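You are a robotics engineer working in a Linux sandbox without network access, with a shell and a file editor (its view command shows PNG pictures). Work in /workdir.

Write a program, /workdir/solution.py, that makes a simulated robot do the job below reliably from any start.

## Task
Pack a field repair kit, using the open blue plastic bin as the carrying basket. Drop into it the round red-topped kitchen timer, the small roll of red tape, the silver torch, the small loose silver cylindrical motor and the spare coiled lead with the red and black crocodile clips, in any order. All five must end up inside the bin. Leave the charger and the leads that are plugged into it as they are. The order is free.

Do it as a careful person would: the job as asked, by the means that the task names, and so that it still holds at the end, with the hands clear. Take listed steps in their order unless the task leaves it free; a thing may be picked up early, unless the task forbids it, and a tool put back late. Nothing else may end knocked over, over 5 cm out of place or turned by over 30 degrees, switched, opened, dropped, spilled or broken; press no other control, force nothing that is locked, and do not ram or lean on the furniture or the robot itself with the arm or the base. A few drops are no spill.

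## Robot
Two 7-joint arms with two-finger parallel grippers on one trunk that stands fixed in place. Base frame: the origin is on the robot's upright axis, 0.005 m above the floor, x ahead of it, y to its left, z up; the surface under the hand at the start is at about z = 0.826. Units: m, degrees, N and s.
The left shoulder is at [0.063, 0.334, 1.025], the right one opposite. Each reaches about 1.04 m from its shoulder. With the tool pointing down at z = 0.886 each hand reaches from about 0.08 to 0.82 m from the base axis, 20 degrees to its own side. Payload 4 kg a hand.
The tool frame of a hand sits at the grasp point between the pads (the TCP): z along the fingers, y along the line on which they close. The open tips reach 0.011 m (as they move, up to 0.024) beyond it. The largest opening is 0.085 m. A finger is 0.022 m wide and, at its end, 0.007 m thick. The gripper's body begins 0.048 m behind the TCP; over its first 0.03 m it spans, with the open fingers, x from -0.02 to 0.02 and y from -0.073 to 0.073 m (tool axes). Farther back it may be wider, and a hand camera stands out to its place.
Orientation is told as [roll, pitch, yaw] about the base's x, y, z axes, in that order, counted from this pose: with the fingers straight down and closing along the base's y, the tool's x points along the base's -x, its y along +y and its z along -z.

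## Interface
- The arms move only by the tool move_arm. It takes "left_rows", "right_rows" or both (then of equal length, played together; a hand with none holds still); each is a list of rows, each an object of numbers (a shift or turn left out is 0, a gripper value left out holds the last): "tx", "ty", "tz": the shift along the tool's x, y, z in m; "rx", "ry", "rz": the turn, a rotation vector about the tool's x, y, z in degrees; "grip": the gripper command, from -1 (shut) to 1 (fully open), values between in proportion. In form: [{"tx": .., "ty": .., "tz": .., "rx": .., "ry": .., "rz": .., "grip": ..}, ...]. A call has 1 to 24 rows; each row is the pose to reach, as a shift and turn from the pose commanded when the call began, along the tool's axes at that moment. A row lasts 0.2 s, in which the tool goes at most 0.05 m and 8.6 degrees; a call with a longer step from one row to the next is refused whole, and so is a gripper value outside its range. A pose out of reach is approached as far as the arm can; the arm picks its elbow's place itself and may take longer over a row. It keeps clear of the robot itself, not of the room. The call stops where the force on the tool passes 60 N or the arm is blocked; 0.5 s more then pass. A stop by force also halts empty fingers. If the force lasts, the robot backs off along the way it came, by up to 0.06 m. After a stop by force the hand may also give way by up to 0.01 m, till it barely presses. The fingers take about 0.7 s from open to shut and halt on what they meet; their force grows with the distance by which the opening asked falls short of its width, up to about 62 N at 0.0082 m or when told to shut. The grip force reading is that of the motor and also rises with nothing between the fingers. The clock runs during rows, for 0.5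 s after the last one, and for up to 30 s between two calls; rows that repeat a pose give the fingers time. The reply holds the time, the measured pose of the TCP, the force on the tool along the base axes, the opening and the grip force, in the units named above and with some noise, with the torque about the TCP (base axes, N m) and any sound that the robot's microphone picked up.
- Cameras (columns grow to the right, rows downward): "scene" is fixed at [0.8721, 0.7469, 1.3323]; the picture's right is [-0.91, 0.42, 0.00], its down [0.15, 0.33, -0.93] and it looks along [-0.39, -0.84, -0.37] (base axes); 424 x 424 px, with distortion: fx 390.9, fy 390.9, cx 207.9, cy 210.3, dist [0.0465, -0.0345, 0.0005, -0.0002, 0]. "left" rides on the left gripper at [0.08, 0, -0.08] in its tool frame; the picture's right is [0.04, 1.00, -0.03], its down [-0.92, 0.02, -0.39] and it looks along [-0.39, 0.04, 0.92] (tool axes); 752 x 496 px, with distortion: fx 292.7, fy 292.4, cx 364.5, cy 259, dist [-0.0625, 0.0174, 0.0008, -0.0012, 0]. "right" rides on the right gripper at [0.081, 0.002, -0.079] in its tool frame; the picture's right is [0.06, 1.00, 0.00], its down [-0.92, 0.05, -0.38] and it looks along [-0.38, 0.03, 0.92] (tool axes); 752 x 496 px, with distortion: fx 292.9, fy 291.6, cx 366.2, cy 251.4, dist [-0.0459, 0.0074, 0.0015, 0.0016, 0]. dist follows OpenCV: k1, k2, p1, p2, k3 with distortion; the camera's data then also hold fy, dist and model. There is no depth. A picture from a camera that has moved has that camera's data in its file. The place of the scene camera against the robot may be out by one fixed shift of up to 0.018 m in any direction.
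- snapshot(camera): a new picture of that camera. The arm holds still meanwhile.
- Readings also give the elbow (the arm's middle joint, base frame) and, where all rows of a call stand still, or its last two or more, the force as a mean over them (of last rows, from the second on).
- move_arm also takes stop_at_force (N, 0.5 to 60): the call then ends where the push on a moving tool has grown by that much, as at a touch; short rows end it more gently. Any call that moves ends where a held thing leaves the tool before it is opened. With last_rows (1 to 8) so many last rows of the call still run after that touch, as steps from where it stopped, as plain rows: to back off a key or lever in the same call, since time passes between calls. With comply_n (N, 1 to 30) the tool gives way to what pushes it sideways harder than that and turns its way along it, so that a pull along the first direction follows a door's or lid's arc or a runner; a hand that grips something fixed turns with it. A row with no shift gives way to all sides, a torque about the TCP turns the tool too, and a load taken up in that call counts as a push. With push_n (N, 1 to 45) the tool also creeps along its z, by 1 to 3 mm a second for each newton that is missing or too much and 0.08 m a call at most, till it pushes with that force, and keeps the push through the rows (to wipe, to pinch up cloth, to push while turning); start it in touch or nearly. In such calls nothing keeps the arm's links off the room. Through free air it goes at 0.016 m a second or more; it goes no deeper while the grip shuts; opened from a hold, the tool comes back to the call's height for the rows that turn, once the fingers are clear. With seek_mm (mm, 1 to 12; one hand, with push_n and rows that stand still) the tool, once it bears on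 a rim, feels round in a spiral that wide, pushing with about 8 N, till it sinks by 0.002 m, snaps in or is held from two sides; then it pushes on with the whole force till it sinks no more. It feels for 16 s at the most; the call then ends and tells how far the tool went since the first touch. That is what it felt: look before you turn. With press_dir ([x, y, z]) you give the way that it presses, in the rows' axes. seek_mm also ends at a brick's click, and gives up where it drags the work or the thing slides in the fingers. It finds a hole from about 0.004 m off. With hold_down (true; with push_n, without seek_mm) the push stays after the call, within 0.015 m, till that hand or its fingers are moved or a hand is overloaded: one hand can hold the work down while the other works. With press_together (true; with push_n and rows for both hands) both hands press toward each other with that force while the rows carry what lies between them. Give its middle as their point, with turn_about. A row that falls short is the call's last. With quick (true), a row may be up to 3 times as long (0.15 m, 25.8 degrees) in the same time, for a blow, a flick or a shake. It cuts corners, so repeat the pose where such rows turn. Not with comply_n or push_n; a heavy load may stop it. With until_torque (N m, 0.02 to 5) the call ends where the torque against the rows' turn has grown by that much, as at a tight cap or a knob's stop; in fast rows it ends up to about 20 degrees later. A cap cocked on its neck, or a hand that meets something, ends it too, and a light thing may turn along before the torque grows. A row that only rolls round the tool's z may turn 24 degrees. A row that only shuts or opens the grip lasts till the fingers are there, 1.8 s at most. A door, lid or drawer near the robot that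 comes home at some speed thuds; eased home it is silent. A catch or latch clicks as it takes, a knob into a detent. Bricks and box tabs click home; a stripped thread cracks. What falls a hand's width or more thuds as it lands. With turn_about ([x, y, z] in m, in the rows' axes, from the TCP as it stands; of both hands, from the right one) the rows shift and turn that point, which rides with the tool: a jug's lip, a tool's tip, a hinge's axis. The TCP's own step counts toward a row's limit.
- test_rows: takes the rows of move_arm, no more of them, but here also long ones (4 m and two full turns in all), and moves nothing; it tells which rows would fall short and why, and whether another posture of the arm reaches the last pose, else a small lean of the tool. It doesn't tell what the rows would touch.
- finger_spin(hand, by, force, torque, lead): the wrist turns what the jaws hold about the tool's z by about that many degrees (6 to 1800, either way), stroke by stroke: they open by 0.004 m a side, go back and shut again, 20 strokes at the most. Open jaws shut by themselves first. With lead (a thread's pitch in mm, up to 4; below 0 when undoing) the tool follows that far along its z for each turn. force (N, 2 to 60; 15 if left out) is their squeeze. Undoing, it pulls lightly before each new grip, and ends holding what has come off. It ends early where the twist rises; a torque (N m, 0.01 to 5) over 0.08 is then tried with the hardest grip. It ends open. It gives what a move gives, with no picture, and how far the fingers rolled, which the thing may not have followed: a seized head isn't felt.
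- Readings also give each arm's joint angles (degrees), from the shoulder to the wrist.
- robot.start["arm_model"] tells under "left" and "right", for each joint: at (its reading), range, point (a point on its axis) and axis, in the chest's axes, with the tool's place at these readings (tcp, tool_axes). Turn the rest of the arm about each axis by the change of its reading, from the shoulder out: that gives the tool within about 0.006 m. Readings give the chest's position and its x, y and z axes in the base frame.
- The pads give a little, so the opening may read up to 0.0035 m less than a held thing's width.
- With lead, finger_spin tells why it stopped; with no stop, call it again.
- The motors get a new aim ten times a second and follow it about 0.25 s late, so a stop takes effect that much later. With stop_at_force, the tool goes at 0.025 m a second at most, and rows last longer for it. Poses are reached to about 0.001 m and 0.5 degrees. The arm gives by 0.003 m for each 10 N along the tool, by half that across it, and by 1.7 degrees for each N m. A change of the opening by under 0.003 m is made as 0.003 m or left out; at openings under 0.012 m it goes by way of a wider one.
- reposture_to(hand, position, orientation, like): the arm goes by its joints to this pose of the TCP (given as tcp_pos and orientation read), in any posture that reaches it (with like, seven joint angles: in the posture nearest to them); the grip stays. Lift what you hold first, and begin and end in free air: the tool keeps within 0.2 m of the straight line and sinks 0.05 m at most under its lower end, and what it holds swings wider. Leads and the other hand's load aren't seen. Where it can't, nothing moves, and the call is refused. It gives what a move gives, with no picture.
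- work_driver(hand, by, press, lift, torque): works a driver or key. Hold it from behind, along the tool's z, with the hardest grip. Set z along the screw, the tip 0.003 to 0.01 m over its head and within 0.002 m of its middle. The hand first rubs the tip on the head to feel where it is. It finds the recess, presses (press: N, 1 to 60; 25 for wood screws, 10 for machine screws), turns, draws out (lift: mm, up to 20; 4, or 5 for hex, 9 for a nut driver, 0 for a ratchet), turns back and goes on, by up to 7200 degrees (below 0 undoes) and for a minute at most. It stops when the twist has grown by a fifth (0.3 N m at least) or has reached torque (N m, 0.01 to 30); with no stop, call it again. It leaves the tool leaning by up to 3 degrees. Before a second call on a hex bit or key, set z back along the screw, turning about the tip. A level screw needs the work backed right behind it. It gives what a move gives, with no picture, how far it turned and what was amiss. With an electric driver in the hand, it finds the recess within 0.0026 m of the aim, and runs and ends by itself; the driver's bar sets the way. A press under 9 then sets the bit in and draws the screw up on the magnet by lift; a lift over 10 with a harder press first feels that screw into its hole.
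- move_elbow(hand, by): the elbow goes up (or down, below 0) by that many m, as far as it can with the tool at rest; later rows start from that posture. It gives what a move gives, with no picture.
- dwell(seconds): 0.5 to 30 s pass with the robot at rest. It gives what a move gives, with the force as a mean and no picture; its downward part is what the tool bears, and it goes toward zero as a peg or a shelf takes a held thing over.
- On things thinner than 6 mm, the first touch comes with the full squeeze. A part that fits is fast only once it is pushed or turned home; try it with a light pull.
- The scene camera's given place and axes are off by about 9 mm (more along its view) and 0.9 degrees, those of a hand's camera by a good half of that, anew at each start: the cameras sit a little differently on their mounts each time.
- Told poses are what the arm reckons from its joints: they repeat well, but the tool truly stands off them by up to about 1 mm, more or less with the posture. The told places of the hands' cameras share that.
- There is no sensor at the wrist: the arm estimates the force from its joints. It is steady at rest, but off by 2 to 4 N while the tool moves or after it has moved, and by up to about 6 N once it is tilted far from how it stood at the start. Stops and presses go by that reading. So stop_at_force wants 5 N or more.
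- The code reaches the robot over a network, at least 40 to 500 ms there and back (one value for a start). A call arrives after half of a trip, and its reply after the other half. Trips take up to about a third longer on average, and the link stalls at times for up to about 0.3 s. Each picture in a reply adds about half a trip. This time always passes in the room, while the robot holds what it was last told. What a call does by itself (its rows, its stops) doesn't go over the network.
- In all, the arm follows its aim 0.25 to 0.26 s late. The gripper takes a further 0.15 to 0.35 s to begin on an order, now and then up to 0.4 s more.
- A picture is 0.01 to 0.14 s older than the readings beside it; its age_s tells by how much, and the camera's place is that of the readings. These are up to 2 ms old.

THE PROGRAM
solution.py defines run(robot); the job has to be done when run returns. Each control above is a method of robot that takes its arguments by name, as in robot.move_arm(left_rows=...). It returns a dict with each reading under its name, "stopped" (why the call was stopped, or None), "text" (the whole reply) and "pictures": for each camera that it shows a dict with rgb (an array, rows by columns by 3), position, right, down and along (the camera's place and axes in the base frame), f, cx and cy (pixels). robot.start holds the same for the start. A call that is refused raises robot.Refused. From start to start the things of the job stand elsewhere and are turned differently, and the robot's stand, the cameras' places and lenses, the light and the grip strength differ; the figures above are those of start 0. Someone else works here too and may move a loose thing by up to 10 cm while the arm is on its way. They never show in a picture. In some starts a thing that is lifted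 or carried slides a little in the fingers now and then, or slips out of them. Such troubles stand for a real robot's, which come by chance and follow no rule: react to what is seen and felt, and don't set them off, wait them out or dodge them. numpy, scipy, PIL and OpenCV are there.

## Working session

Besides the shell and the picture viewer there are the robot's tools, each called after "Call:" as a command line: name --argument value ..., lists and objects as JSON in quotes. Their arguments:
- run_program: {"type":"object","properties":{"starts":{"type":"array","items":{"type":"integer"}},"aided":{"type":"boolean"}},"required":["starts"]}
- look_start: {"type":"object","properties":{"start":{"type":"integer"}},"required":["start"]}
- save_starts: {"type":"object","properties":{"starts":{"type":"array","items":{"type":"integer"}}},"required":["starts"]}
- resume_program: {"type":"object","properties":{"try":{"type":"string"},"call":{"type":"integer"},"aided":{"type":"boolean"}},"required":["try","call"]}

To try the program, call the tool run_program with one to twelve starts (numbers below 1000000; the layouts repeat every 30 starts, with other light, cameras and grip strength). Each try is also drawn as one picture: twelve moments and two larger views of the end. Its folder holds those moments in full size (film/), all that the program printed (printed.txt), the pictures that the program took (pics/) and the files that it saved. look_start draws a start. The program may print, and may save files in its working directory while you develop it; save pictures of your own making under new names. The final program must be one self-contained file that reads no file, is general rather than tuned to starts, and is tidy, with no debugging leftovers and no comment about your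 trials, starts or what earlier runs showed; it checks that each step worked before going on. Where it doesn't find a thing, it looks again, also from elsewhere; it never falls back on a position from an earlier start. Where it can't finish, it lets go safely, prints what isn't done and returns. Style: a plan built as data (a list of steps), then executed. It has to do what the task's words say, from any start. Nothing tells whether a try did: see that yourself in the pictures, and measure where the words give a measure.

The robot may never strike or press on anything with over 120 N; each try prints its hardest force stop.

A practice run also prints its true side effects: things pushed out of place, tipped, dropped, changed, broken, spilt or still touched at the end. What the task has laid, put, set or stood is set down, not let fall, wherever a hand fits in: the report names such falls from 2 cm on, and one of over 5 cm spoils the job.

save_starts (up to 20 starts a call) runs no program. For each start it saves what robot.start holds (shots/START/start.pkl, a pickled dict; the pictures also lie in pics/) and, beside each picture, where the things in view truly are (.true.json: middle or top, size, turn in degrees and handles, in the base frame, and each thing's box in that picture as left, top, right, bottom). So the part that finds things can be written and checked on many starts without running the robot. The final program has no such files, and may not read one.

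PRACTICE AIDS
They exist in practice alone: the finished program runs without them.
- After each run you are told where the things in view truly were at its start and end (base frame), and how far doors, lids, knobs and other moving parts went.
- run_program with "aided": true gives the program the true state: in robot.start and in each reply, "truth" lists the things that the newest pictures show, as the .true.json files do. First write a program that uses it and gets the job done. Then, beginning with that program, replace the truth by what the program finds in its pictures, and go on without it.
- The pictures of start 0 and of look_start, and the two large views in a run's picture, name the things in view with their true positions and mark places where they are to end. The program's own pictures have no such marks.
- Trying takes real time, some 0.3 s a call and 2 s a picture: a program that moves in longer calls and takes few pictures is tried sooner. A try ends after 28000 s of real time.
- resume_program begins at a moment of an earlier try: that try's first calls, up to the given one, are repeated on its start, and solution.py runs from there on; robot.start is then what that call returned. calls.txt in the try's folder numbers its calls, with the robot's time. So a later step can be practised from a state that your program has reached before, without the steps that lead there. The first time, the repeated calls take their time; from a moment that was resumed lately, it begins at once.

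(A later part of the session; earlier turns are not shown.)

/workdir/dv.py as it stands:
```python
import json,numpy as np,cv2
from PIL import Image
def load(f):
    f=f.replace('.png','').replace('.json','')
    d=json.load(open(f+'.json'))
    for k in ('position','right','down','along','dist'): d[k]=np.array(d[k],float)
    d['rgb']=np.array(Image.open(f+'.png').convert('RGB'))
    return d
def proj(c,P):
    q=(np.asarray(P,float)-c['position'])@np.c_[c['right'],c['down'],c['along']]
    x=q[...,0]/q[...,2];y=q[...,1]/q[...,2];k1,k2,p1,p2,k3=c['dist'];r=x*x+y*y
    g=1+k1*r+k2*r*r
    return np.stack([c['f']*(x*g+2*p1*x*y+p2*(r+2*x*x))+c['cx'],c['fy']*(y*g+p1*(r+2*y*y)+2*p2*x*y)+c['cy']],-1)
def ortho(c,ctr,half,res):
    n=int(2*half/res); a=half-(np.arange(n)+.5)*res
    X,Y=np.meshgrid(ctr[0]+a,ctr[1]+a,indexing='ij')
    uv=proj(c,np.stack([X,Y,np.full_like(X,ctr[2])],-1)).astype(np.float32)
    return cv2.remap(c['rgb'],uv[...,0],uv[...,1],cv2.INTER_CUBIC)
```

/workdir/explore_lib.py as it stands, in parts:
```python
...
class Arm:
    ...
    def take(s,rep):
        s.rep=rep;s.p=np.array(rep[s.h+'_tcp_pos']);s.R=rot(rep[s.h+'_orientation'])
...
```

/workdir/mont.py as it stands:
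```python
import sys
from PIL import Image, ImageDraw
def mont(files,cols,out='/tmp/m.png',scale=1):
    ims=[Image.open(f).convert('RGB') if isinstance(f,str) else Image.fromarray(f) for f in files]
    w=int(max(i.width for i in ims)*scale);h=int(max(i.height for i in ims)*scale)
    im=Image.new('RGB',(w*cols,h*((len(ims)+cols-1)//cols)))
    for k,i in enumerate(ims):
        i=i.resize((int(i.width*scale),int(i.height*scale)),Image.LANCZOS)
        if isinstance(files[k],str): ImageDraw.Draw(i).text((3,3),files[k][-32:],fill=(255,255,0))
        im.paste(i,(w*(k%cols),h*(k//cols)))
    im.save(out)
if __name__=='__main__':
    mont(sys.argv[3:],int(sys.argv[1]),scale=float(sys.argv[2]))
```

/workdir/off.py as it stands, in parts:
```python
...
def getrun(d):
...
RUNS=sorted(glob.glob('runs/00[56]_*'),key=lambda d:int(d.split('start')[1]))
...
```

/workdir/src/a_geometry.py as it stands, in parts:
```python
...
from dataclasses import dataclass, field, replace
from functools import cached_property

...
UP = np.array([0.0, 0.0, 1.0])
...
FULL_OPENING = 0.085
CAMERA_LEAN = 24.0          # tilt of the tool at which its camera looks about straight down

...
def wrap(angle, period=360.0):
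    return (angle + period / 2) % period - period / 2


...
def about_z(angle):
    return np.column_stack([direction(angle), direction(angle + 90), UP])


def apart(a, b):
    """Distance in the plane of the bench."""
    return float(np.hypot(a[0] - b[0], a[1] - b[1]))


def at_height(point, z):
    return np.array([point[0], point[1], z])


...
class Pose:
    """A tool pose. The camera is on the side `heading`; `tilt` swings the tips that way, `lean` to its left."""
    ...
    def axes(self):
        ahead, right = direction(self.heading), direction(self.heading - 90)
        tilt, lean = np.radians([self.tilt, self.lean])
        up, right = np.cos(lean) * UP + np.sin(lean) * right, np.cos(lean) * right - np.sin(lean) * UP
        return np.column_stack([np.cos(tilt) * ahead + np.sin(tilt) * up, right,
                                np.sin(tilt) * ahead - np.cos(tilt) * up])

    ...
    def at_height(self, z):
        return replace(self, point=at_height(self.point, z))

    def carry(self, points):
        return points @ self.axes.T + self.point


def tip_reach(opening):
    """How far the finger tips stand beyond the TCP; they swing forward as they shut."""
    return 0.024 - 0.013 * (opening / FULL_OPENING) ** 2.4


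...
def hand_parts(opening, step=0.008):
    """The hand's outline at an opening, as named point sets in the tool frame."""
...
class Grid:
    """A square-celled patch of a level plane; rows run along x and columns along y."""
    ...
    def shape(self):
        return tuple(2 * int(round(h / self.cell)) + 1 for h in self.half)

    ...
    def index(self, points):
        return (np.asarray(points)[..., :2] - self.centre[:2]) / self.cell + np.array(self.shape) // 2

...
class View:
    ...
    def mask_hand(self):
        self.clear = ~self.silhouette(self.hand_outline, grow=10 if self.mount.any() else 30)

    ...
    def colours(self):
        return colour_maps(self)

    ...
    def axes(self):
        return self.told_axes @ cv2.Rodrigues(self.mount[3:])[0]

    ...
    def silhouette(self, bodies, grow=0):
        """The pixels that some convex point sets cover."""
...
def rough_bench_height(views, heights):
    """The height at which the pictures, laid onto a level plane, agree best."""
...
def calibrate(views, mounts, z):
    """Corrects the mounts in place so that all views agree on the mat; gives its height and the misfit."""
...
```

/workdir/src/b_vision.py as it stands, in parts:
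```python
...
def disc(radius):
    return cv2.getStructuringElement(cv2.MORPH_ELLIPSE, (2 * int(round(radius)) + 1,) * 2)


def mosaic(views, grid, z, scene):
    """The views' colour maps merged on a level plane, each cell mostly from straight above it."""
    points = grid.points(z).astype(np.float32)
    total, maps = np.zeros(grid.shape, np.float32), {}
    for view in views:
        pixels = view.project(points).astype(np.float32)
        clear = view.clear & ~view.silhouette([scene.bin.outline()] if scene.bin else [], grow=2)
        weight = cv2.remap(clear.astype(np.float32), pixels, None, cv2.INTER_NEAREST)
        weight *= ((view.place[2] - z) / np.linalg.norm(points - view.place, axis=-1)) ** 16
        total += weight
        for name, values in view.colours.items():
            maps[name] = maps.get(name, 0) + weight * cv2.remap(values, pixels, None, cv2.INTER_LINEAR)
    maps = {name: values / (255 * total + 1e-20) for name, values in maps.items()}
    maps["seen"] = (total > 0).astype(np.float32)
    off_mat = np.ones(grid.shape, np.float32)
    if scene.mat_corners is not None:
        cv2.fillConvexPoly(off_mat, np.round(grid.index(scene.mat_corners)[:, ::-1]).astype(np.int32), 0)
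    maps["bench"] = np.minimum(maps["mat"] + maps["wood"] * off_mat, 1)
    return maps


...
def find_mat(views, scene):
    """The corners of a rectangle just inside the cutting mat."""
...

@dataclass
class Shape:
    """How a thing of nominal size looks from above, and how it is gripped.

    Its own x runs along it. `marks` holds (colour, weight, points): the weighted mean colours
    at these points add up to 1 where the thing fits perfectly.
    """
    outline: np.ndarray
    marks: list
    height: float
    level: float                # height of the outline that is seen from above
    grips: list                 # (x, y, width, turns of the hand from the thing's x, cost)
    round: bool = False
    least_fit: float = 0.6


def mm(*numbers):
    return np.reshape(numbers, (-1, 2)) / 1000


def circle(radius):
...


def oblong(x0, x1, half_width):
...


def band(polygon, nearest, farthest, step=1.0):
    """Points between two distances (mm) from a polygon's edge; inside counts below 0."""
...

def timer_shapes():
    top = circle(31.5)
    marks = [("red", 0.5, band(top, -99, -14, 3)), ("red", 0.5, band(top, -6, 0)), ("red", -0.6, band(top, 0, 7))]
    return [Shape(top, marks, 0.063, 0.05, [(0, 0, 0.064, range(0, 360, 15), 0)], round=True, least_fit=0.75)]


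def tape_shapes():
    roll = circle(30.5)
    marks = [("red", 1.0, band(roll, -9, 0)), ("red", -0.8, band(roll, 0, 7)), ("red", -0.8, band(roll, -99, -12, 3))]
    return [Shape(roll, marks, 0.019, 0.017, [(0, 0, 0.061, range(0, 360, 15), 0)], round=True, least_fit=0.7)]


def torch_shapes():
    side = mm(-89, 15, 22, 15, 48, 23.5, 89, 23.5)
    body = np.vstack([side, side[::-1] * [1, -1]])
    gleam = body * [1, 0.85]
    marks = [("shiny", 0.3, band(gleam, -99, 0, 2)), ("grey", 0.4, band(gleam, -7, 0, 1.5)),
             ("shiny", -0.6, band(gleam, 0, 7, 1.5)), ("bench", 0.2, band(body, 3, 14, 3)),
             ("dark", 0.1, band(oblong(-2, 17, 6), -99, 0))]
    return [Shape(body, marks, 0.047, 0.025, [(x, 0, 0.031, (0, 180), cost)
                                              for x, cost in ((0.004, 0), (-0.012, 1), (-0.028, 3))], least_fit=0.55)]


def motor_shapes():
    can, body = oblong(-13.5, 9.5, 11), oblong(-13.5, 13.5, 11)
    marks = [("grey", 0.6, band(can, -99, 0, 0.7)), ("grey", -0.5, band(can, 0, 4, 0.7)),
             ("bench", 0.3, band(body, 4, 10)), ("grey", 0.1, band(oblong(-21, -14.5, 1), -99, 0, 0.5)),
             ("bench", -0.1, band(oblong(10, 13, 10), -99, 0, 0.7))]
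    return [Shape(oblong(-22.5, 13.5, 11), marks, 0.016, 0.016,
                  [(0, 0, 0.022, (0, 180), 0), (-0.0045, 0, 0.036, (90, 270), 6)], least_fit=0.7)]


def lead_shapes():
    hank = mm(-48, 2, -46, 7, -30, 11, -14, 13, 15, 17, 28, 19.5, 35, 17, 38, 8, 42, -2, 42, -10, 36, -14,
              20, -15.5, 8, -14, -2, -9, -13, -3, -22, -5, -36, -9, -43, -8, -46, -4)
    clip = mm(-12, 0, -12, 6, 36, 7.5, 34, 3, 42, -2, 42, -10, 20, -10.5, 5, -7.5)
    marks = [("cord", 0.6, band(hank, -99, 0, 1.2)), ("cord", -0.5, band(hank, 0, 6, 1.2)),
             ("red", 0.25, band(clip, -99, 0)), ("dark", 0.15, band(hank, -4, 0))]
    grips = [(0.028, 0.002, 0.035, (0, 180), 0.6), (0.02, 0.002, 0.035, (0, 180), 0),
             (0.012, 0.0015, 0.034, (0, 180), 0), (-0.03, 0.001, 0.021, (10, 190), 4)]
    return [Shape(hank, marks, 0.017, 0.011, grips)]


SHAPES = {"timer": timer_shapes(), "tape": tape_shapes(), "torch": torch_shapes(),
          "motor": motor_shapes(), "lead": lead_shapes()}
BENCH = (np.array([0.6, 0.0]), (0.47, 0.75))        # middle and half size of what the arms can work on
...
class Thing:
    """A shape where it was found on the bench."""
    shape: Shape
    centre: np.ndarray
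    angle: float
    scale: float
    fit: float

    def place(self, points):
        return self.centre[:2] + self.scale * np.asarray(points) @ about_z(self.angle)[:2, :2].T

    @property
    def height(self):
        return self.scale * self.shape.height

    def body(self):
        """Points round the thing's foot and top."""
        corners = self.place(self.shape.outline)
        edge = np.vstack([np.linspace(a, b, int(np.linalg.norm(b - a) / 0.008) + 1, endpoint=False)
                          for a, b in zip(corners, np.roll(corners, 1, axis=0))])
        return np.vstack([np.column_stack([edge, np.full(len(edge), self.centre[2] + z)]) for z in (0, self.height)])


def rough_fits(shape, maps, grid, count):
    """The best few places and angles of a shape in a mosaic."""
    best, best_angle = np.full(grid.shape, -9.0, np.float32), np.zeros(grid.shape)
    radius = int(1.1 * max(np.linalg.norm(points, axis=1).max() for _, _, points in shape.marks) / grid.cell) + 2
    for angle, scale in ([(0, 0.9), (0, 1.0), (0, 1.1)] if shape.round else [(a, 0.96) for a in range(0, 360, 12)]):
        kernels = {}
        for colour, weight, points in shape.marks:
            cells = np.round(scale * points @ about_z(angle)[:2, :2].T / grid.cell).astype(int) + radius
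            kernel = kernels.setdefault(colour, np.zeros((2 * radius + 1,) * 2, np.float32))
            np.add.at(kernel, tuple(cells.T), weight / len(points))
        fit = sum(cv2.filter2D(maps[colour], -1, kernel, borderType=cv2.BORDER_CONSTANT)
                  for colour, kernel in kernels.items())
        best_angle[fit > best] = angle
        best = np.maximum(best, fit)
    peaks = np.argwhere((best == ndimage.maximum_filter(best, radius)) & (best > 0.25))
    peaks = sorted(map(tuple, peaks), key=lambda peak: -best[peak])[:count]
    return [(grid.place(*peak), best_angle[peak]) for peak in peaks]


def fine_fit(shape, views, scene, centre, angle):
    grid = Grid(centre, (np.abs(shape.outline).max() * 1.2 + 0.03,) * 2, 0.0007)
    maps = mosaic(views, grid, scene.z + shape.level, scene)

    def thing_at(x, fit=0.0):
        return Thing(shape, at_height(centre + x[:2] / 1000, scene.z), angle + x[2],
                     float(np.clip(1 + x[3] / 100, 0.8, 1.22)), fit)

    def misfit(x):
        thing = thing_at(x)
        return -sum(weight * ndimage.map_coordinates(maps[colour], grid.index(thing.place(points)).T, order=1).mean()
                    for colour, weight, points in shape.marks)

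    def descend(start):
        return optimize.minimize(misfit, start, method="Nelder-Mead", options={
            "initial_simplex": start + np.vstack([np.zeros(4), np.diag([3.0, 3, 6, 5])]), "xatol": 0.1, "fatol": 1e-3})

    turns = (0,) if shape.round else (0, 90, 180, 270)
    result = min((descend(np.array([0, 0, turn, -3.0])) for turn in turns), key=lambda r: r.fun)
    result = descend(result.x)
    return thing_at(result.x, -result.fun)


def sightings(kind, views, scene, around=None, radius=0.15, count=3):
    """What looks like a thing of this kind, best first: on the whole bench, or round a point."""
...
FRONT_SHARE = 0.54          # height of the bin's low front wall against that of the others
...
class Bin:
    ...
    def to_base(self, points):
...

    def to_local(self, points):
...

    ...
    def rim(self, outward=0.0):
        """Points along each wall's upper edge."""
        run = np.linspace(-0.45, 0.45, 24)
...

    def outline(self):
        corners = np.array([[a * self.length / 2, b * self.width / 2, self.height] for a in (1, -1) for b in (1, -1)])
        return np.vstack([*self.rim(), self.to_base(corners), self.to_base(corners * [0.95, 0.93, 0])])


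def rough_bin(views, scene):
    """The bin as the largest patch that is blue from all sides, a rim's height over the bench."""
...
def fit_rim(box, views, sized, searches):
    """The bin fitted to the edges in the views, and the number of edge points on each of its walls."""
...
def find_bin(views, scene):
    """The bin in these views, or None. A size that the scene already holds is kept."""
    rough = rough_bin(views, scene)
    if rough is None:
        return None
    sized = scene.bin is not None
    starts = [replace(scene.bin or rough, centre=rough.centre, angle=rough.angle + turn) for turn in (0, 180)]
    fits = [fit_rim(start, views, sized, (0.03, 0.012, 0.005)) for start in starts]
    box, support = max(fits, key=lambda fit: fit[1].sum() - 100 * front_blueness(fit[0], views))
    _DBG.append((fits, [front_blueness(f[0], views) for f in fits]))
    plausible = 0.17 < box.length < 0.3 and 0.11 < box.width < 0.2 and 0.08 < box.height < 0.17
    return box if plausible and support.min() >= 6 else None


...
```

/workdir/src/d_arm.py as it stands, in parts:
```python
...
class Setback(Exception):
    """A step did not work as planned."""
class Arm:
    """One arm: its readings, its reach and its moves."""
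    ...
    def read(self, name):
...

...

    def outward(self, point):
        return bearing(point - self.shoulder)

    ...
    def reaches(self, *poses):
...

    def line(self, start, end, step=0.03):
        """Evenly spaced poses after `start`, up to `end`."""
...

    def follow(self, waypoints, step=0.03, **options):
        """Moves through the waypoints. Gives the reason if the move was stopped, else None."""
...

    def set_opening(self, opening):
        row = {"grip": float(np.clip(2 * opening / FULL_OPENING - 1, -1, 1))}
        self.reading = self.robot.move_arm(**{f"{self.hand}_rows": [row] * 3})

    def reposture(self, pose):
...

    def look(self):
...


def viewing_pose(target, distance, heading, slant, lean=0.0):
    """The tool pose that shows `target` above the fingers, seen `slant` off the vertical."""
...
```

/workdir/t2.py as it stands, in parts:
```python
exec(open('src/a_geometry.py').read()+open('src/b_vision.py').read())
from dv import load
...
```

View /tmp/m.png

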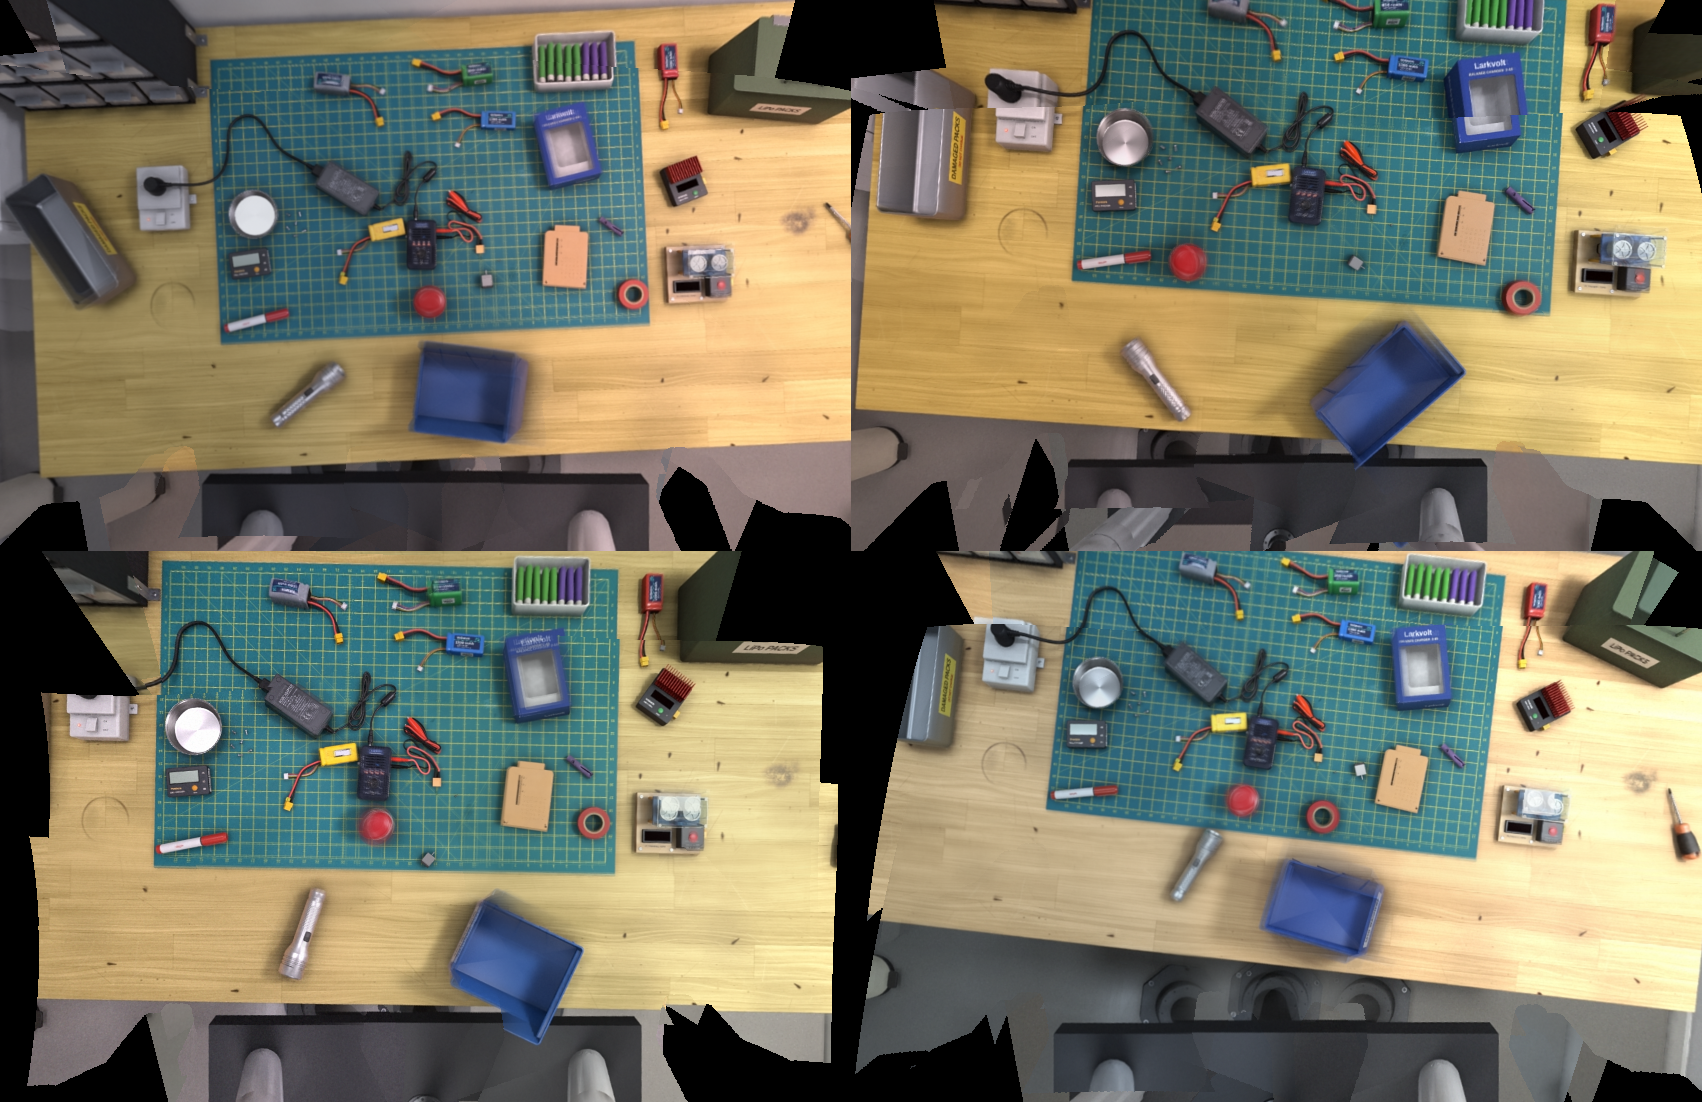

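```bash
cd /workdir && python - <<'E'
s=open('src/b_vision.py').read()
a=s.index("    box, support = max(fits, key=lambda fit: fit[1].sum() - 100")
new='''    box, support = min(fits, key=lambda fit: bin_mismatch(fit[0], views))
    plausible = 0.17 < box.length < 0.3 and 0.11 < box.width < 0.2 and 0.08 < box.height < 0.17
    return box if plausible and support.min() >= 6 else None


def bin_mismatch(box, views):
    """The number of pixels in which the bin's walls and the blue in the views disagree."""
    return sum(((view.silhouette(box.panels()) != (view.colours["blue"] > 127)) & view.clear).sum() for view in views)


'''
s=s[:a]+new
s=s.replace('''    def outline(self):
        corners = np.array([[a * self.length / 2, b * self.width / 2, self.height] for a in (1, -1) for b in (1, -1)])
        return np.vstack([*self.rim(), self.to_base(corners), self.to_base(corners * [0.95, 0.93, 0])])
''','''    def panels(self):
        """Points round each wall and round the floor."""
        top = np.array([[1, -1, 2], [1, 1, 2], [-1, 1, 2], [-1, -1, 2]]) * [self.length, self.width, self.height] / 2
        edges = [np.linspace(a, b, 12) for a, b in zip(top, np.roll(top, -1, axis=0))]
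        feet = [edge * [0.95, 0.93, 0] for edge in edges]
        edges[0] = edges[0] * [0.98, 1, FRONT_SHARE]
        walls = [np.linspace(foot, edge, 5) for foot, edge in zip(feet, edges)]
        return [self.to_base(np.vstack(points)) for points in walls + [feet]]
''')
s=s.replace("view.silhouette([scene.bin.outline()] if scene.bin else [], grow=2)","view.silhouette(scene.bin.panels() if scene.bin else [], grow=2)")
a=s.index("@dataclass\nclass Shape:");b=s.index("def mm(")
s=s[:a]+'''@dataclass
class Shape:
    """How a thing of nominal size looks from above, and how it is gripped.

    Its own x runs along it. `marks` holds (colour, weight, points): the weighted mean colours
    at these points add up to 1 where the thing fits perfectly.
    """
    solid: np.ndarray           # points on its surface
    marks: list
    level: float                # height of the outline that is seen from above
    least_fit: float
    grips: list                 # (x, y, width, turns of the hand from the thing's x, cost)
    tip_height: float           # of the finger tips in a grip
    round: bool = False
    most_tipping: float = 40.0  # in the hand, as it is let go


'''+s[b:]
s=s.replace('''def timer_shapes():''','''def prism(polygon, height):
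    """Points on the foot and the top of an upright prism."""
    edge = np.vstack([np.linspace(a, b, int(np.linalg.norm(b - a) / 0.008) + 1, endpoint=False)
                      for a, b in zip(polygon, np.roll(polygon, 1, axis=0))] + [band(polygon, -99, -5, 12)])
    return np.vstack([np.column_stack([edge, np.full(len(edge), z)]) for z in (0, height)])


def timer_shapes():''')
s=s.replace("return [Shape(top, marks, 0.063, 0.05, [(0, 0, 0.064, range(0, 360, 15), 0)], round=True, least_fit=0.75)]",
"return [Shape(prism(circle(32), 0.063), marks, 0.05, 0.8, [(0, 0, 0.064, ANY_TURN, 0)], 0.016, True, 9.0)]")
s=s.replace("return [Shape(roll, marks, 0.019, 0.017, [(0, 0, 0.061, range(0, 360, 15), 0)], round=True, least_fit=0.7)]",
"return [Shape(prism(roll, 0.019), marks, 0.017, 0.7, [(0, 0, 0.061, ANY_TURN, 0)], 0.003, True)]")
s=s.replace('''    return [Shape(body, marks, 0.047, 0.025, [(x, 0, 0.031, (0, 180), cost)
                                              for x, cost in ((0.004, 0), (-0.012, 1), (-0.028, 3))], least_fit=0.55)]
''','''    solid = np.vstack([np.column_stack([np.full(12, x), circle(1000 * np.interp(x, *side.T))[::3]])
                       + (0.019 + 0.05 * x) * UP for x in np.linspace(-0.089, 0.089, 23)])
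    grips = [(x, 0, 0.031, (0, 180), cost) for x, cost in ((0.004, 0), (-0.012, 1), (-0.028, 3))]
    return [Shape(solid, marks, 0.025, 0.62, grips, 0.002)]
''')
s=s.replace('''    return [Shape(oblong(-22.5, 13.5, 11), marks, 0.016, 0.016,
                  [(0, 0, 0.022, (0, 180), 0), (-0.0045, 0, 0.036, (90, 270), 6)], least_fit=0.7)]
''','''    grips = [(0, 0, 0.022, (0, 180), 0), (-0.0045, 0, 0.036, (90, 270), 8)]
    return [Shape(np.vstack([prism(body, 0.016), [-0.0225, 0, 0.008]]), marks, 0.016, 0.72, grips, 0.0025)]
''')
s=s.replace("return [Shape(hank, marks, 0.017, 0.011, grips)]","return [Shape(prism(hank, 0.017), marks, 0.011, 0.7, grips, 0.002)]")
s=s.replace('''SHAPES = {"timer"''','''ANY_TURN = range(0, 360, 15)
SHAPES = {"timer"''')
a=s.index("    @property\n    def height(self):\n        return self.scale");b=s.index("def rough_fits")
s=s[:a]+'''    @property
    def body(self):
        return self.centre + self.scale * self.shape.solid @ about_z(self.angle).T


'''+s[b:]
s=s.replace("np.abs(shape.outline).max()","np.abs(shape.solid[:, :2]).max()")
open('src/b_vision.py','w').write(s)
E
cat > src/c_scene.py <<'E'
# ---------------------------------------------------------------- the bench as heights

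@dataclass
class Relief:
    """The height of what stands in each cell of a grid."""
    grid: Grid
    heights: np.ndarray

    def at(self, points):
        cells = np.clip(np.round(self.grid.index(points)).astype(int), 0, np.array(self.grid.shape) - 1)
        return self.heights[cells[..., 0], cells[..., 1]]

    def overlap(self, points):
        """How far each point lies under the relief."""
        return self.at(points) - points[..., 2]

    def grown(self, margin):
        return Relief(self.grid, cv2.dilate(self.heights, disc(margin / self.grid.cell)))

    def with_blocks(self, bodies):
        heights = self.heights.copy()
        for body in bodies:
            cells = footprint(self.grid, body)
            heights[cells] = np.maximum(heights[cells], body[:, 2].max())
        return Relief(self.grid, heights)


def footprint(grid, body, margin=0.0):
    mask = np.zeros(grid.shape, np.uint8)
    cv2.fillConvexPoly(mask, cv2.convexHull(np.round(grid.index(body)[:, ::-1]).astype(np.int32)), 1)
    return cv2.dilate(mask, disc(margin / grid.cell)) > 0


@dataclass
class Scene:
    """What is known of the bench."""
    z: float                                        # height of the mat
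    mat_corners: np.ndarray = None
    bin: Bin = None
    clutter: Relief = None
    things: dict = field(default_factory=dict)      # those outside the bin
    packed: dict = field(default_factory=dict)      # points of those inside, in the bin's frame

    def obstacles(self, without=None, clutter=None):
        bodies = [thing.body for kind, thing in self.things.items() if kind != without]
        return (clutter or self.clutter).with_blocks(bodies + [np.vstack(self.bin.panels())])


def find_clutter(views, scene, grid):
    """All that is neither bench nor one of the job's things, taken to be about as high as it is thick."""
    maps = mosaic(views, grid, scene.z + 0.008, scene)
    taken = (maps["bench"] < 0.45) & (maps["seen"] > 0)
    for thing in scene.things.values():
        taken &= ~footprint(grid, thing.body, 0.002 + 0.2 * np.ptp(thing.body[:, 2]) ** 2 / 0.05)
    taken = cv2.morphologyEx(taken.astype(np.uint8), cv2.MORPH_OPEN, np.ones((2, 2), np.uint8))
    heights = 0.008 * taken.astype(np.float32)
    for thickness, height in ((0.008, 0.014), (0.013, 0.024), (0.028, 0.036), (0.07, 0.05)):
        heights[cv2.morphologyEx(taken, cv2.MORPH_OPEN, disc(thickness / 2 / grid.cell)) > 0] = height
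    return Relief(grid, heights + np.float32(scene.z))


def bin_relief(box, contents):
    """The bin's floor, walls and contents, in its own frame."""
    grid = Grid(np.zeros(2), (box.length / 2 + 0.04, box.width / 2 + 0.04), 0.002)
    x, y = np.moveaxis(grid.place(*np.indices(grid.shape)), -1, 0)
    side, front, back = box.width / 2 - np.abs(y), box.length / 2 - x, box.length / 2 + x
    heights = np.full(grid.shape, 0.005, np.float32)
    heights[(side < 0.009) | (front < 0.01) | (back < 0.01)] = 0.2 * box.height
    heights[(side < 0.007) | (front < 0.008) | (back < 0.01)] = FRONT_SHARE * box.height
    wall = (side < 0.005) | (back < 0.017) | ((front < 0.008) & (side < 0.015))
    heights[wall & (np.minimum(side, np.minimum(front, back)) > -0.003)] = box.height
    return Relief(grid, heights).with_blocks(contents)


E
cat > src/e_plan.py <<'E'
# ---------------------------------------------------------------- planning

def hand_points(*openings):
    return np.vstack([points for opening in openings for _, points in hand_parts(opening)])


def underside(points, cell):
    """The lowest of the points in each cell of a level grid."""
    points = points[np.argsort(points[:, 2])]
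    return points[np.unique(np.round(points[:, :2] / cell).astype(int) @ [1000, 1], return_index=True)[1]]


def plan_view(arm, target, distance, obstacles):
    """The pose from which the hand's camera sees a point most nearly from above, or None."""
    body, obstacles = arm.body(), obstacles.grown(0.02)
    choices = itertools.product((0, 0.04, 0.08, 0.14), range(-120, 121, 30), range(-16, 57, 4))
    for farther, turn, slant in sorted(choices, key=lambda c: 60 * c[0] + abs(c[1]) / 20 + abs(c[2])):
        pose = viewing_pose(target, distance + farther, arm.outward(target) + turn, slant)
        if arm.reaches(pose, pose.moved(0.02 * UP)) and obstacles.overlap(pose.carry(body)).max() < -0.03:
            return pose
    return None


def plan_route(arm, goal, obstacles):
    """Waypoints along the straight line to a pose, rising over what is in the way; a load is kept low."""
    body, obstacles = arm.body(), obstacles.grown(0.025)
    poses = [arm.pose] + arm.line(arm.pose, goal)
    heights = []
    for pose in poses:
        z = pose.point[2] + obstacles.overlap(pose.carry(body)).max() + CLEARANCE
        if arm.load is None or pose is poses[0] or pose is poses[-1]:
            z = max(z, pose.point[2])
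        heights.append(next((h for h in z + np.arange(0, 0.2, 0.02) if arm.reaches(pose.at_height(h))), z))
    heights = np.minimum(np.maximum.accumulate(heights), np.maximum.accumulate(heights[::-1])[::-1])
    if arm.load is not None or np.abs(np.diff(heights)).max() > 0.035:
        heights = ndimage.maximum_filter1d(heights, 3)
    return [pose.at_height(z) for pose, z in zip(poses, heights)] + [goal]


@dataclass
class Grasp:
    pose: Pose
    width: float
    opening: float
    cost: float


def grasp_choices(arm, thing):
    """The grasps of a thing that the arm reaches, costed without regard to what lies round it."""
    for x, y, width, turns, cost in thing.shape.grips:
        width *= thing.scale
        place = at_height(thing.place([x, y]), thing.centre[2] + thing.shape.tip_height)
        for turn, tilt, lean, play in itertools.product(turns, range(-20, 56, 5), (0, -6, 6, -12, 12), (0.022, 0.012)):
            opening = min(width + play, FULL_OPENING)
            pose = Pose(np.zeros(3), thing.angle + turn, tilt, lean)
            tips = pose.carry([[a * 0.011, b * (gap / 2 + 0.007), tip_reach(gap)]
                               for a in (1, -1) for b in (1, -1) for gap in (width, opening)])
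            pose = pose.moved(place - at_height((tip_reach(width) - 0.009) * pose.axes[:, 2], tips[:, 2].min()))
            twist = abs(wrap(pose.heading - arm.outward(place)))
            effort = ((tilt - 10) / 15) ** 2 + abs(lean) / 3 + (twist / 130) ** 2 + 2 * (play < 0.02)
            yield Grasp(pose, width, opening, cost + effort)


def plan_grasp(arm, thing, obstacles):
    """The grasp that keeps best clear of the obstacles, or None if the thing is out of reach."""
    margins = [(obstacles.grown(margin), weight) for margin, weight in ((0.002, 1200), (0.006, 250), (0.014, 60))]
    best = None
    for grasp in sorted(grasp_choices(arm, thing), key=lambda choice: choice.cost):
        if best and grasp.cost > best.cost:
            break
        if arm.reaches(grasp.pose, grasp.pose.moved(0.08 * UP)):
            points = grasp.pose.carry(hand_points(round(grasp.opening, 3)))
            for relief, weight in margins:
                standing = relief.at(points) > thing.centre[2] + 0.004
                grasp.cost += weight * (relief.overlap(points[standing]) + 0.003).max(initial=0)
            if not best or grasp.cost < best.cost:
                best = grasp
    return best


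def plan_release(arm, thing, upright, opening, scene):
    """The pose in which to let go of the load: low in the bin, beside its contents and clear of the walls.

    `upright` is the tool-frame direction that pointed up as the thing was gripped.
    """
    box = scene.bin
    walls, filled = bin_relief(box, []), bin_relief(box, scene.packed.values())
    snug, roomy = Relief(walls.grid, np.maximum(walls.grown(0.005).heights, filled.grown(0.002).heights)), walls.grown(0.01)
    places = Grid(np.zeros(2), (box.length / 2 - 0.025, box.width / 2 - 0.02), 0.004).points(0.0).reshape(-1, 3)
    hand = hand_points(round(arm.opening, 3), round(opening, 3))

    def resting(relief, points):
        return relief.overlap(places[:, None] + points).max(axis=1)

    choices = []
    for heading, tilt, lean in itertools.product(range(0, 360, 10), range(-10, 46, 8), range(-24, 25, 8)):
        pose = Pose(np.zeros(3), heading, tilt, lean)
        tipping = np.degrees(np.arccos(min((pose.axes @ upright)[2], 1)))
        load = pose.carry(arm.load)
        twist = abs(wrap(box.angle + heading - arm.outward(box.centre)))
        if tipping > thing.shape.most_tipping or np.ptp(load[:, 1]) > box.width - 0.025 or twist > 150:
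            continue
        low, fingers = underside(load, 0.006), underside(pose.carry(hand), 0.008)
        fingers = fingers[fingers[:, 2] < load[:, 2].min() + box.height] - 0.004 * UP
        rest = resting(snug, low)
        z = np.maximum(rest, resting(snug, fingers))
        cramped = np.maximum(resting(roomy, low), resting(roomy, fingers)) - z
        middle = places + load.mean(axis=0)
        cost = (z + middle[:, 2] + 2 * np.maximum(z - rest - 0.01, 0) + 2 * (rest + load[:, 2].min())
                + 0.4 * np.clip(cramped, 0, 0.02) - np.abs(middle[:, :2]) @ [0.12, 0.35]
                + 0.008 * (tipping / thing.shape.most_tipping) ** 2 + 0.003 * (twist / 150) ** 2)
        choices += [(cost[k], replace(pose, point=box.to_base(at_height(places[k], z[k])), heading=box.angle + heading))
                    for k in np.argsort(cost)[:240:6]]
    for cost, pose in sorted(choices, key=lambda choice: choice[0]):
        if arm.reaches(pose, over_rim(arm, pose, box)):
            return pose
    raise Setback("the bin is out of reach")


def over_rim(arm, pose, box):
    """The pose raised until hand and load are above the bin."""
    return pose.moved((box.rim_z + CLEARANCE - pose.carry(arm.body())[:, 2].min()) * UP)


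E
cat > src/f_job.py <<'E'
# ---------------------------------------------------------------- the job

# Where each hand looks from in a survey: x, y to its own side, height against the start, heading, tilt.
SURVEY = [(0.33, 0.30, 0.0, 0, 20), (0.50, 0.26, 0.0, 0, 20), (0.62, 0.30, -0.02, 0, 20),
          (0.62, 0.22, -0.04, 28, 15), (0.62, 0.16, -0.06, 55, 8), (0.70, 0.12, -0.06, -10, 42),
          (0.66, 0.08, -0.05, -32, 25), (0.62, 0.08, -0.06, -60, 10), (0.56, 0.08, -0.06, -88, 5),
          (0.36, 0.04, 0.0, -20, 20)]


class Job:
    """The steps of the plan, and what they have found out so far."""

    def __init__(self, robot):
        self.arms = [Arm(robot, hand) for hand in ("left", "right")]
        self.high = float(np.mean([arm.pose.point[2] for arm in self.arms]))
        self.scene = None
        self.guesses = {}

    # ---- moving and looking

    def home(self, arm):
        return Pose(np.array([0.36, arm.side * 0.56, self.high]), arm.side * 20, 15)

    def park(self, arm):
        if np.linalg.norm(arm.pose.point - self.home(arm).point) > 0.02:
            arm.go(plan_route(arm, self.home(arm), self.scene.obstacles()))

    def travel(self, arm, goal):
        for other in self.arms:
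            if other is not arm:
                self.park(other)
        arm.go(plan_route(arm, goal, self.scene.obstacles()))

    def look_at(self, arm, target, distance):
        pose = plan_view(arm, target, distance, self.scene.obstacles())
        if pose is None:
            raise Setback("there is no place to look from")
        self.travel(arm, pose)
        return arm.look()

    def sweep(self, arm):
        views = []
        for x, y, rise, heading, tilt in SURVEY:
            arm.go([Pose(np.array([x, arm.side * y, self.high + rise]), arm.side * heading, tilt)], step=0.04)
            views.append(arm.look())
        arm.go([self.home(arm)], step=0.04)
        return views

    # ---- steps

    def survey(self):
        for arm in self.arms:
            arm.reposture(self.home(arm))
        views, heights = [], []
        for arm in self.arms:
            own = self.sweep(arm)
            z, misfit = calibrate(own, [arm.mount], rough_bench_height(own[:3], self.high - np.arange(0.2, 0.5, 0.004)))
            heights.append(z)
            views += own
        for view in views:
            view.mask_hand()
        scene = self.scene = Scene(float(np.mean(heights)))
        scene.bin = find_bin(views, scene) or rough_bin(views, scene)
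        scene.mat_corners = find_mat(views, scene)
        for kind in SHAPES:
            self.guesses[kind] = sightings(kind, views, scene)
            scene.things[kind] = self.guesses[kind][0]
        scene.clutter = find_clutter(views, scene, Grid(*BENCH, 0.002))

    def arm_for(self, kind, thing):
        obstacles = self.scene.obstacles(without=kind)
        costs = {}
        for arm in self.arms:
            grasp = plan_grasp(arm, thing, obstacles)
            if grasp:
                costs[arm] = grasp.cost + 3 * apart(thing.centre, arm.shoulder)
        if not costs:
            raise Setback("out of reach")
        return min(costs, key=costs.get)

    def locate(self, kind):
        thing = self.scene.things[kind]
        for _ in range(4):
            arm = self.arm_for(kind, thing)
            view = self.look_at(arm, thing.centre, 0.2 + 0.6 * np.ptp(thing.shape.solid, axis=0).max())
            found = sightings(kind, [view], self.scene, thing.centre, 0.2)
            if not found or found[0].fit < found[0].shape.least_fit:
                raise Setback("not found")
            moved, thing = apart(found[0].centre, thing.centre), found[0]
            self.scene.things[kind] = thing
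            if moved < 0.025:
                return arm, view
        raise Setback("keeps moving")

    def grip(self, arm, kind, view):
        scene, thing = self.scene, self.scene.things[kind]
        clutter = find_clutter([view], scene, Grid(thing.centre, (0.2, 0.2), 0.001))
        grasp = plan_grasp(arm, thing, scene.obstacles(kind, clutter))
        if grasp is None:
            raise Setback("out of reach")
        hover = grasp.pose.moved((np.ptp(thing.body[:, 2]) + 0.04) * UP)
        arm.set_opening(grasp.opening)
        self.travel(arm, hover)
        again = fine_fit(thing.shape, [arm.look()], scene, thing.centre[:2], thing.angle)
        if apart(again.centre, thing.centre) > 0.02 or again.fit < 0.3:
            raise Setback("it has been moved")
        arm.go([grasp.pose.moved(np.ptp(thing.body[:, 2]) * UP + 0.012 * UP)])
        arm.go([grasp.pose], step=0.005, stop_at_force=8)
        arm.set_opening(0)
        if not 0.6 * grasp.width < arm.opening < grasp.width + 0.008:
            raise Setback("the grip missed")
        arm.load = (thing.body - grasp.pose.point) @ grasp.pose.axes
        del scene.things[kind]
        return thing, grasp

    def deliver(self, arm, kind, thing, grasp):
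        scene = self.scene
        arm.go([arm.pose.moved(0.025 * UP)], step=0.01)
        arm.look()
        for _ in range(3):
            opening = min(arm.opening + 0.012, FULL_OPENING)
            pose = plan_release(arm, thing, UP @ grasp.pose.axes, opening, scene)
            above = over_rim(arm, pose, scene.bin)
            self.travel(arm, above)
            box, support = fit_rim(scene.bin, [arm.look()], True, (0.008, 0.004))
            if np.sort(support)[-2] >= 4 and apart(box.centre, scene.bin.centre) < 0.008:
                break
            scene.bin = find_bin([self.look_at(arm, scene.bin.centre, 0.42)], scene) or scene.bin
        arm.follow([pose], step=0.006, stop_at_force=7)
        body = scene.bin.to_local(arm.pose.carry(arm.load))
        arm.set_opening(opening)
        arm.load = None
        body[:, 2] += bin_relief(scene.bin, scene.packed.values()).overlap(body).max()
        scene.packed[kind] = body
        arm.go([above], step=0.015)
        arm.set_opening(FULL_OPENING)
        scene.bin = find_bin([self.look_at(arm, scene.bin.centre, 0.36)], scene) or scene.bin

    def pack(self, kind):
        for _ in range(3):
            arm = None
            try:
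                arm, view = self.locate(kind)
                thing = self.scene.things[kind]
                thing, grasp = self.grip(arm, kind, view)
                self.deliver(arm, kind, thing, grasp)
                return
            except Setback as setback:
                print(f"{kind}: {setback}")
                if arm:
                    if arm.load is not None:
                        self.scene.things[kind] = replace(thing, centre=at_height(arm.pose.point, self.scene.z))
                    arm.load = None
                    arm.set_opening(min(arm.opening + 0.015, FULL_OPENING))
                    arm.follow([arm.pose.moved(0.08 * UP)])
                    arm.set_opening(FULL_OPENING)


def run(robot):
    job = Job(robot)
    job.survey()
    for kind in ("timer", "torch", "tape", "lead", "motor"):
        job.pack(kind)
    for arm in job.arms:
        job.park(arm)
E
python - <<'E'
s=open('/workdir/src/d_arm.py').read()
s=s.replace('''    def set_opening(self''','''    def go(self, waypoints, step=0.035, **options):
        stopped = self.follow(waypoints, step, **options)
        if stopped:
            raise Setback(stopped)

    def set_opening(self''')
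s=s.replace('''    def outward(self''','''    def body(self):
        """Points of the hand and its load, in the tool frame."""
        hand = hand_points(round(self.opening, 3))
        return hand if self.load is None else np.vstack([hand, self.load])

    def outward(self''')
open('/workdir/src/d_arm.py','w').write(s)
s=open('/workdir/src/a_geometry.py').read()
s=s.replace("import cached_property","import cache, cached_property").replace("CAMERA_LEAN = 24.0 ","CLEARANCE = 0.025           # kept over obstacles on the way\nCAMERA_LEAN = 24.0 ")
s=s.replace("        return points @ self.axes.T + self.point","        return np.asarray(points) @ self.axes.T + self.point")
open('/workdir/src/a_geometry.py','w').write(s)
s=open('/workdir/src/e_plan.py').read()
s=s.replace("def hand_points","@cache\ndef hand_points")
open('/workdir/src/e_plan.py','w').write(s)
E
cat > t10.py <<'E'
exec(open('off.py').read())
d=RUNS[0]
V,T=getrun(d);z=T['kitchen timer']['foot_top_z'][0]
S=[v for v in V if v.tag=='survey']
class R: start=pickle.load(open('shots/1/start.pkl','rb'))
job=Job(R);sc=job.scene=Scene(z);sc.bin=find_bin(S,sc);sc.mat_corners=find_mat(S,sc)
for k in SHAPES: sc.things[k]=sightings(k,S,sc)[0]
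sc.clutter=find_clutter(S,sc,Grid(*BENCH,.002))
for k in ("timer", "torch", "tape", "lead", "motor"):
    t0=time.time();th=sc.things[k];a=job.arm_for(k,th);g=plan_grasp(a,th,sc.obstacles(k));print(k,a.hand,g,time.time()-t0)
    a.load=(th.body-g.pose.point)@g.pose.axes;a.reading=dict(a.reading);a.reading[a.hand+'_opening']=g.width
    t0=time.time();p=plan_release(a,th,UP@g.pose.axes,g.width+.012,sc);b=sc.bin.to_local(p.carry(a.load));fall=-bin_relief(sc.bin,sc.packed.values()).overlap(b).max();b[:,2]-=fall;sc.packed[k]=b
    print('   ',b.mean(0),b[:,2].min(),fall,wrap(p.heading-sc.bin.angle),p.tilt,p.lean,time.time()-t0)
E
python t10.py
```

```text
timer right Grasp(pose=Pose(point=array([ 0.5476, -0.0089,  0.8157]), heading=np.float64(34.46553160400061), tilt=10, lean=0), width=0.06151235213107653, opening=0.08351235213107652, cost=np.float64(7.306168932187001e-05)) 0.7003834247589111
    [ 0.0241 -0.0209  0.0374] 0.004999999888241291 -0.0 -90.0 6 0 3.743223190307617
torch left Grasp(pose=Pose(point=array([0.3616, 0.2356, 0.8065]), heading=np.float64(309.8132345940686), tilt=10, lean=0), width=0.030080274683281717, opening=0.05208027468328172, cost=np.float64(0.0627161705499065)) 0.19558095932006836
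    [0.0791 0.0052 0.0632] 0.007873947549704385 0.015235314288068014 -20.0 38 16 13.818717002868652
tape right Grasp(pose=Pose(point=array([ 0.5613, -0.4142,  0.8027]), heading=np.float64(22.423041290303257), tilt=10, lean=0), width=0.061174692838740545, opening=0.08317469283874054, cost=np.float64(0.08704381069431315)) 0.6564502716064453
    [-0.0511  0.0001  0.0206] 0.004999999888241291 0.014708327291283796 -180.0 -2 0 31.486775159835815
lead right Grasp(pose=Pose(point=array([ 0.7501, -0.0582,  0.8093]), heading=np.float64(52.180933885428274), tilt=20, lean=6), width=0.03404700824344497, opening=0.05604700824344497, cost=np.float64(5.025641599036118)) 0.3980710506439209
    [-0.0475  0.0024  0.0527] 0.033445775402249356 0.006374486237104682 60.0 6 16 27.429134130477905
motor right Grasp(pose=Pose(point=array([ 0.5863, -0.1232,  0.8074]), heading=np.float64(364.7505068198186), tilt=10, lean=0), width=0.02380983095176414, opening=0.045809830951764136, cost=np.float64(0.01633730767345399)) 0.12987089157104492
    [-0.0282 -0.0397  0.0318] 0.01672084782553429 0.039469588815131185 0.0 -2 -24 25.424034595489502
```

```bash
cd /workdir && python - <<'E'
s=open('src/e_plan.py').read()
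a=s.index("def plan_release");b=s.index("def over_rim")
s=s[:a]+'''def plan_release(arm, thing, upright, opening, scene):
    """The pose in which to let go of the load: low in the bin, beside its contents and clear of the walls.

    `upright` is the tool-frame direction that pointed up as the thing was gripped.
    """
    box = scene.bin
    walls, filled = bin_relief(box, []), bin_relief(box, scene.packed.values())
    snug = Relief(walls.grid, np.maximum(walls.grown(0.004).heights, filled.grown(0.002).heights))
    roomy = Relief(walls.grid, np.maximum(walls.grown(0.008).heights, filled.grown(0.004).heights))
    floor = np.array([box.length, box.width]) / 2 - 0.011
    spots = Grid(np.zeros(2), floor, 0.004).points(0.0).reshape(-1, 3)
    hand = hand_points(round(arm.opening, 3), round(opening, 3))
    choices = []
    for heading, tilt, lean in itertools.product(range(0, 360, 10), range(-10, 46, 10), range(-24, 25, 8)):
        pose = Pose(np.zeros(3), heading, tilt, lean)
        tipping = np.degrees(np.arccos(min((pose.axes @ upright)[2], 1))) / thing.shape.most_tipping
        twist = abs(wrap(box.angle + heading - arm.outward(box.centre))) / 150
        if tipping > 1 or twist > 1:
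            continue
        load = pose.carry(arm.load)
        low, high, middle = load.min(axis=0), load.max(axis=0), load.mean(axis=0)
        places = spots[((spots + low)[:, :2] > -floor).all(axis=1) & ((spots + high)[:, :2] < floor).all(axis=1)]
        if not len(places):
            continue
        fingers = pose.carry(hand) - 0.004 * UP
        load, fingers = underside(load, 0.006), underside(fingers[fingers[:, 2] < low[2] + box.height], 0.007)
        rest = snug.resting(places, load)
        z = np.maximum(rest, snug.resting(places, fingers))
        cost = (0.4 * (z - rest + middle[2] - low[2]) + 2 * np.maximum(z - rest - 0.012, 0) + 2 * (rest + low[2])
                - np.abs(places + middle) @ [0.25, 0.5, 0] + 0.004 * tipping ** 2 + 0.003 * twist ** 2)
        best = np.argsort(cost)[:60]
        cost[best] += 0.5 * np.clip(roomy.resting(places[best], np.vstack([load, fingers])) - z[best], 0, 0.012)
        choices += [(cost[k], places[k] + z[k] * UP, pose) for k in best]
    for _, place, pose in sorted(choices, key=lambda choice: choice[0]):
        pose = replace(pose, point=box.to_base(place), heading=box.angle + pose.heading)
        if arm.reaches(pose) and arm.reaches(over_rim(arm, pose, box)):
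            return pose
    raise Setback("the bin is out of reach")


'''+s[b:]
open('src/e_plan.py','w').write(s)
s=open('src/c_scene.py').read()
s=s.replace('''    def grown(self''','''    def resting(self, places, points):
        """For each place, the lift that the points need to stay over the relief when shifted there."""
        stride = [self.grid.shape[1], 1]
        starts = np.round(self.grid.index(places)).astype(int) @ stride
        offsets = np.round(points[:, :2] / self.grid.cell).astype(int) @ stride
        return (self.heights.take(starts[:, None] + offsets, mode="clip") - points[:, 2].astype(np.float32)).max(axis=1)

    def grown(self''').replace("(box.length / 2 + 0.04, box.width / 2 + 0.04)","(box.length / 2 + 0.2, box.width / 2 + 0.2)")
open('src/c_scene.py','w').write(s)
s=open('src/b_vision.py').read()
s=s.replace("0.016, True, 9.0)","0.018, True, 12.0)")
open('src/b_vision.py','w').write(s)
E
python t10.py
```

```text
timer right Grasp(pose=Pose(point=array([ 0.5476, -0.0089,  0.8177]), heading=np.float64(34.46553160400061), tilt=10, lean=0), width=0.06151235213107653, opening=0.08351235213107652, cost=np.float64(7.306168932187001e-05)) 0.7616970539093018
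    [ 0.0415 -0.0208  0.0393] 0.004999999888241291 6.590540335693618e-10 -70.0 10 8 0.2195594310760498
torch left Grasp(pose=Pose(point=array([0.3616, 0.2356, 0.8065]), heading=np.float64(309.8132345940686), tilt=10, lean=0), width=0.030080274683281717, opening=0.05208027468328172, cost=np.float64(0.0627161705499065)) 0.19847965240478516
    [ 0.0026 -0.0129  0.0861] 0.026603581056859893 0.011222446538525 -20.0 40 0 0.5411674976348877
tape right Grasp(pose=Pose(point=array([ 0.5613, -0.4142,  0.8027]), heading=np.float64(22.423041290303257), tilt=10, lean=0), width=0.061174692838740545, opening=0.08317469283874054, cost=np.float64(0.08704381069431315)) 0.7481083869934082
    [0.0624 0.0262 0.0795] 0.05579315422201869 0.007351169523263534 80.0 -10 24 1.6120095252990723
lead right Grasp(pose=Pose(point=array([ 0.7501, -0.0582,  0.8093]), heading=np.float64(52.180933885428274), tilt=20, lean=6), width=0.03404700824344497, opening=0.05604700824344497, cost=np.float64(5.025641599036118)) 0.43753957748413086
    [0.0345 0.0387 0.112 ] 0.08785182878374964 0.011045848429880323 0.0 40 -8 1.4172663688659668
motor right Grasp(pose=Pose(point=array([ 0.5863, -0.1232,  0.8074]), heading=np.float64(364.7505068198186), tilt=10, lean=0), width=0.02380983095176414, opening=0.045809830951764136, cost=np.float64(0.01633730767345399)) 0.13460040092468262
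    [-0.0509 -0.0374  0.0177] 0.004999999888241291 0.07202888911159655 -110.0 -10 0 1.8416268825531006
```

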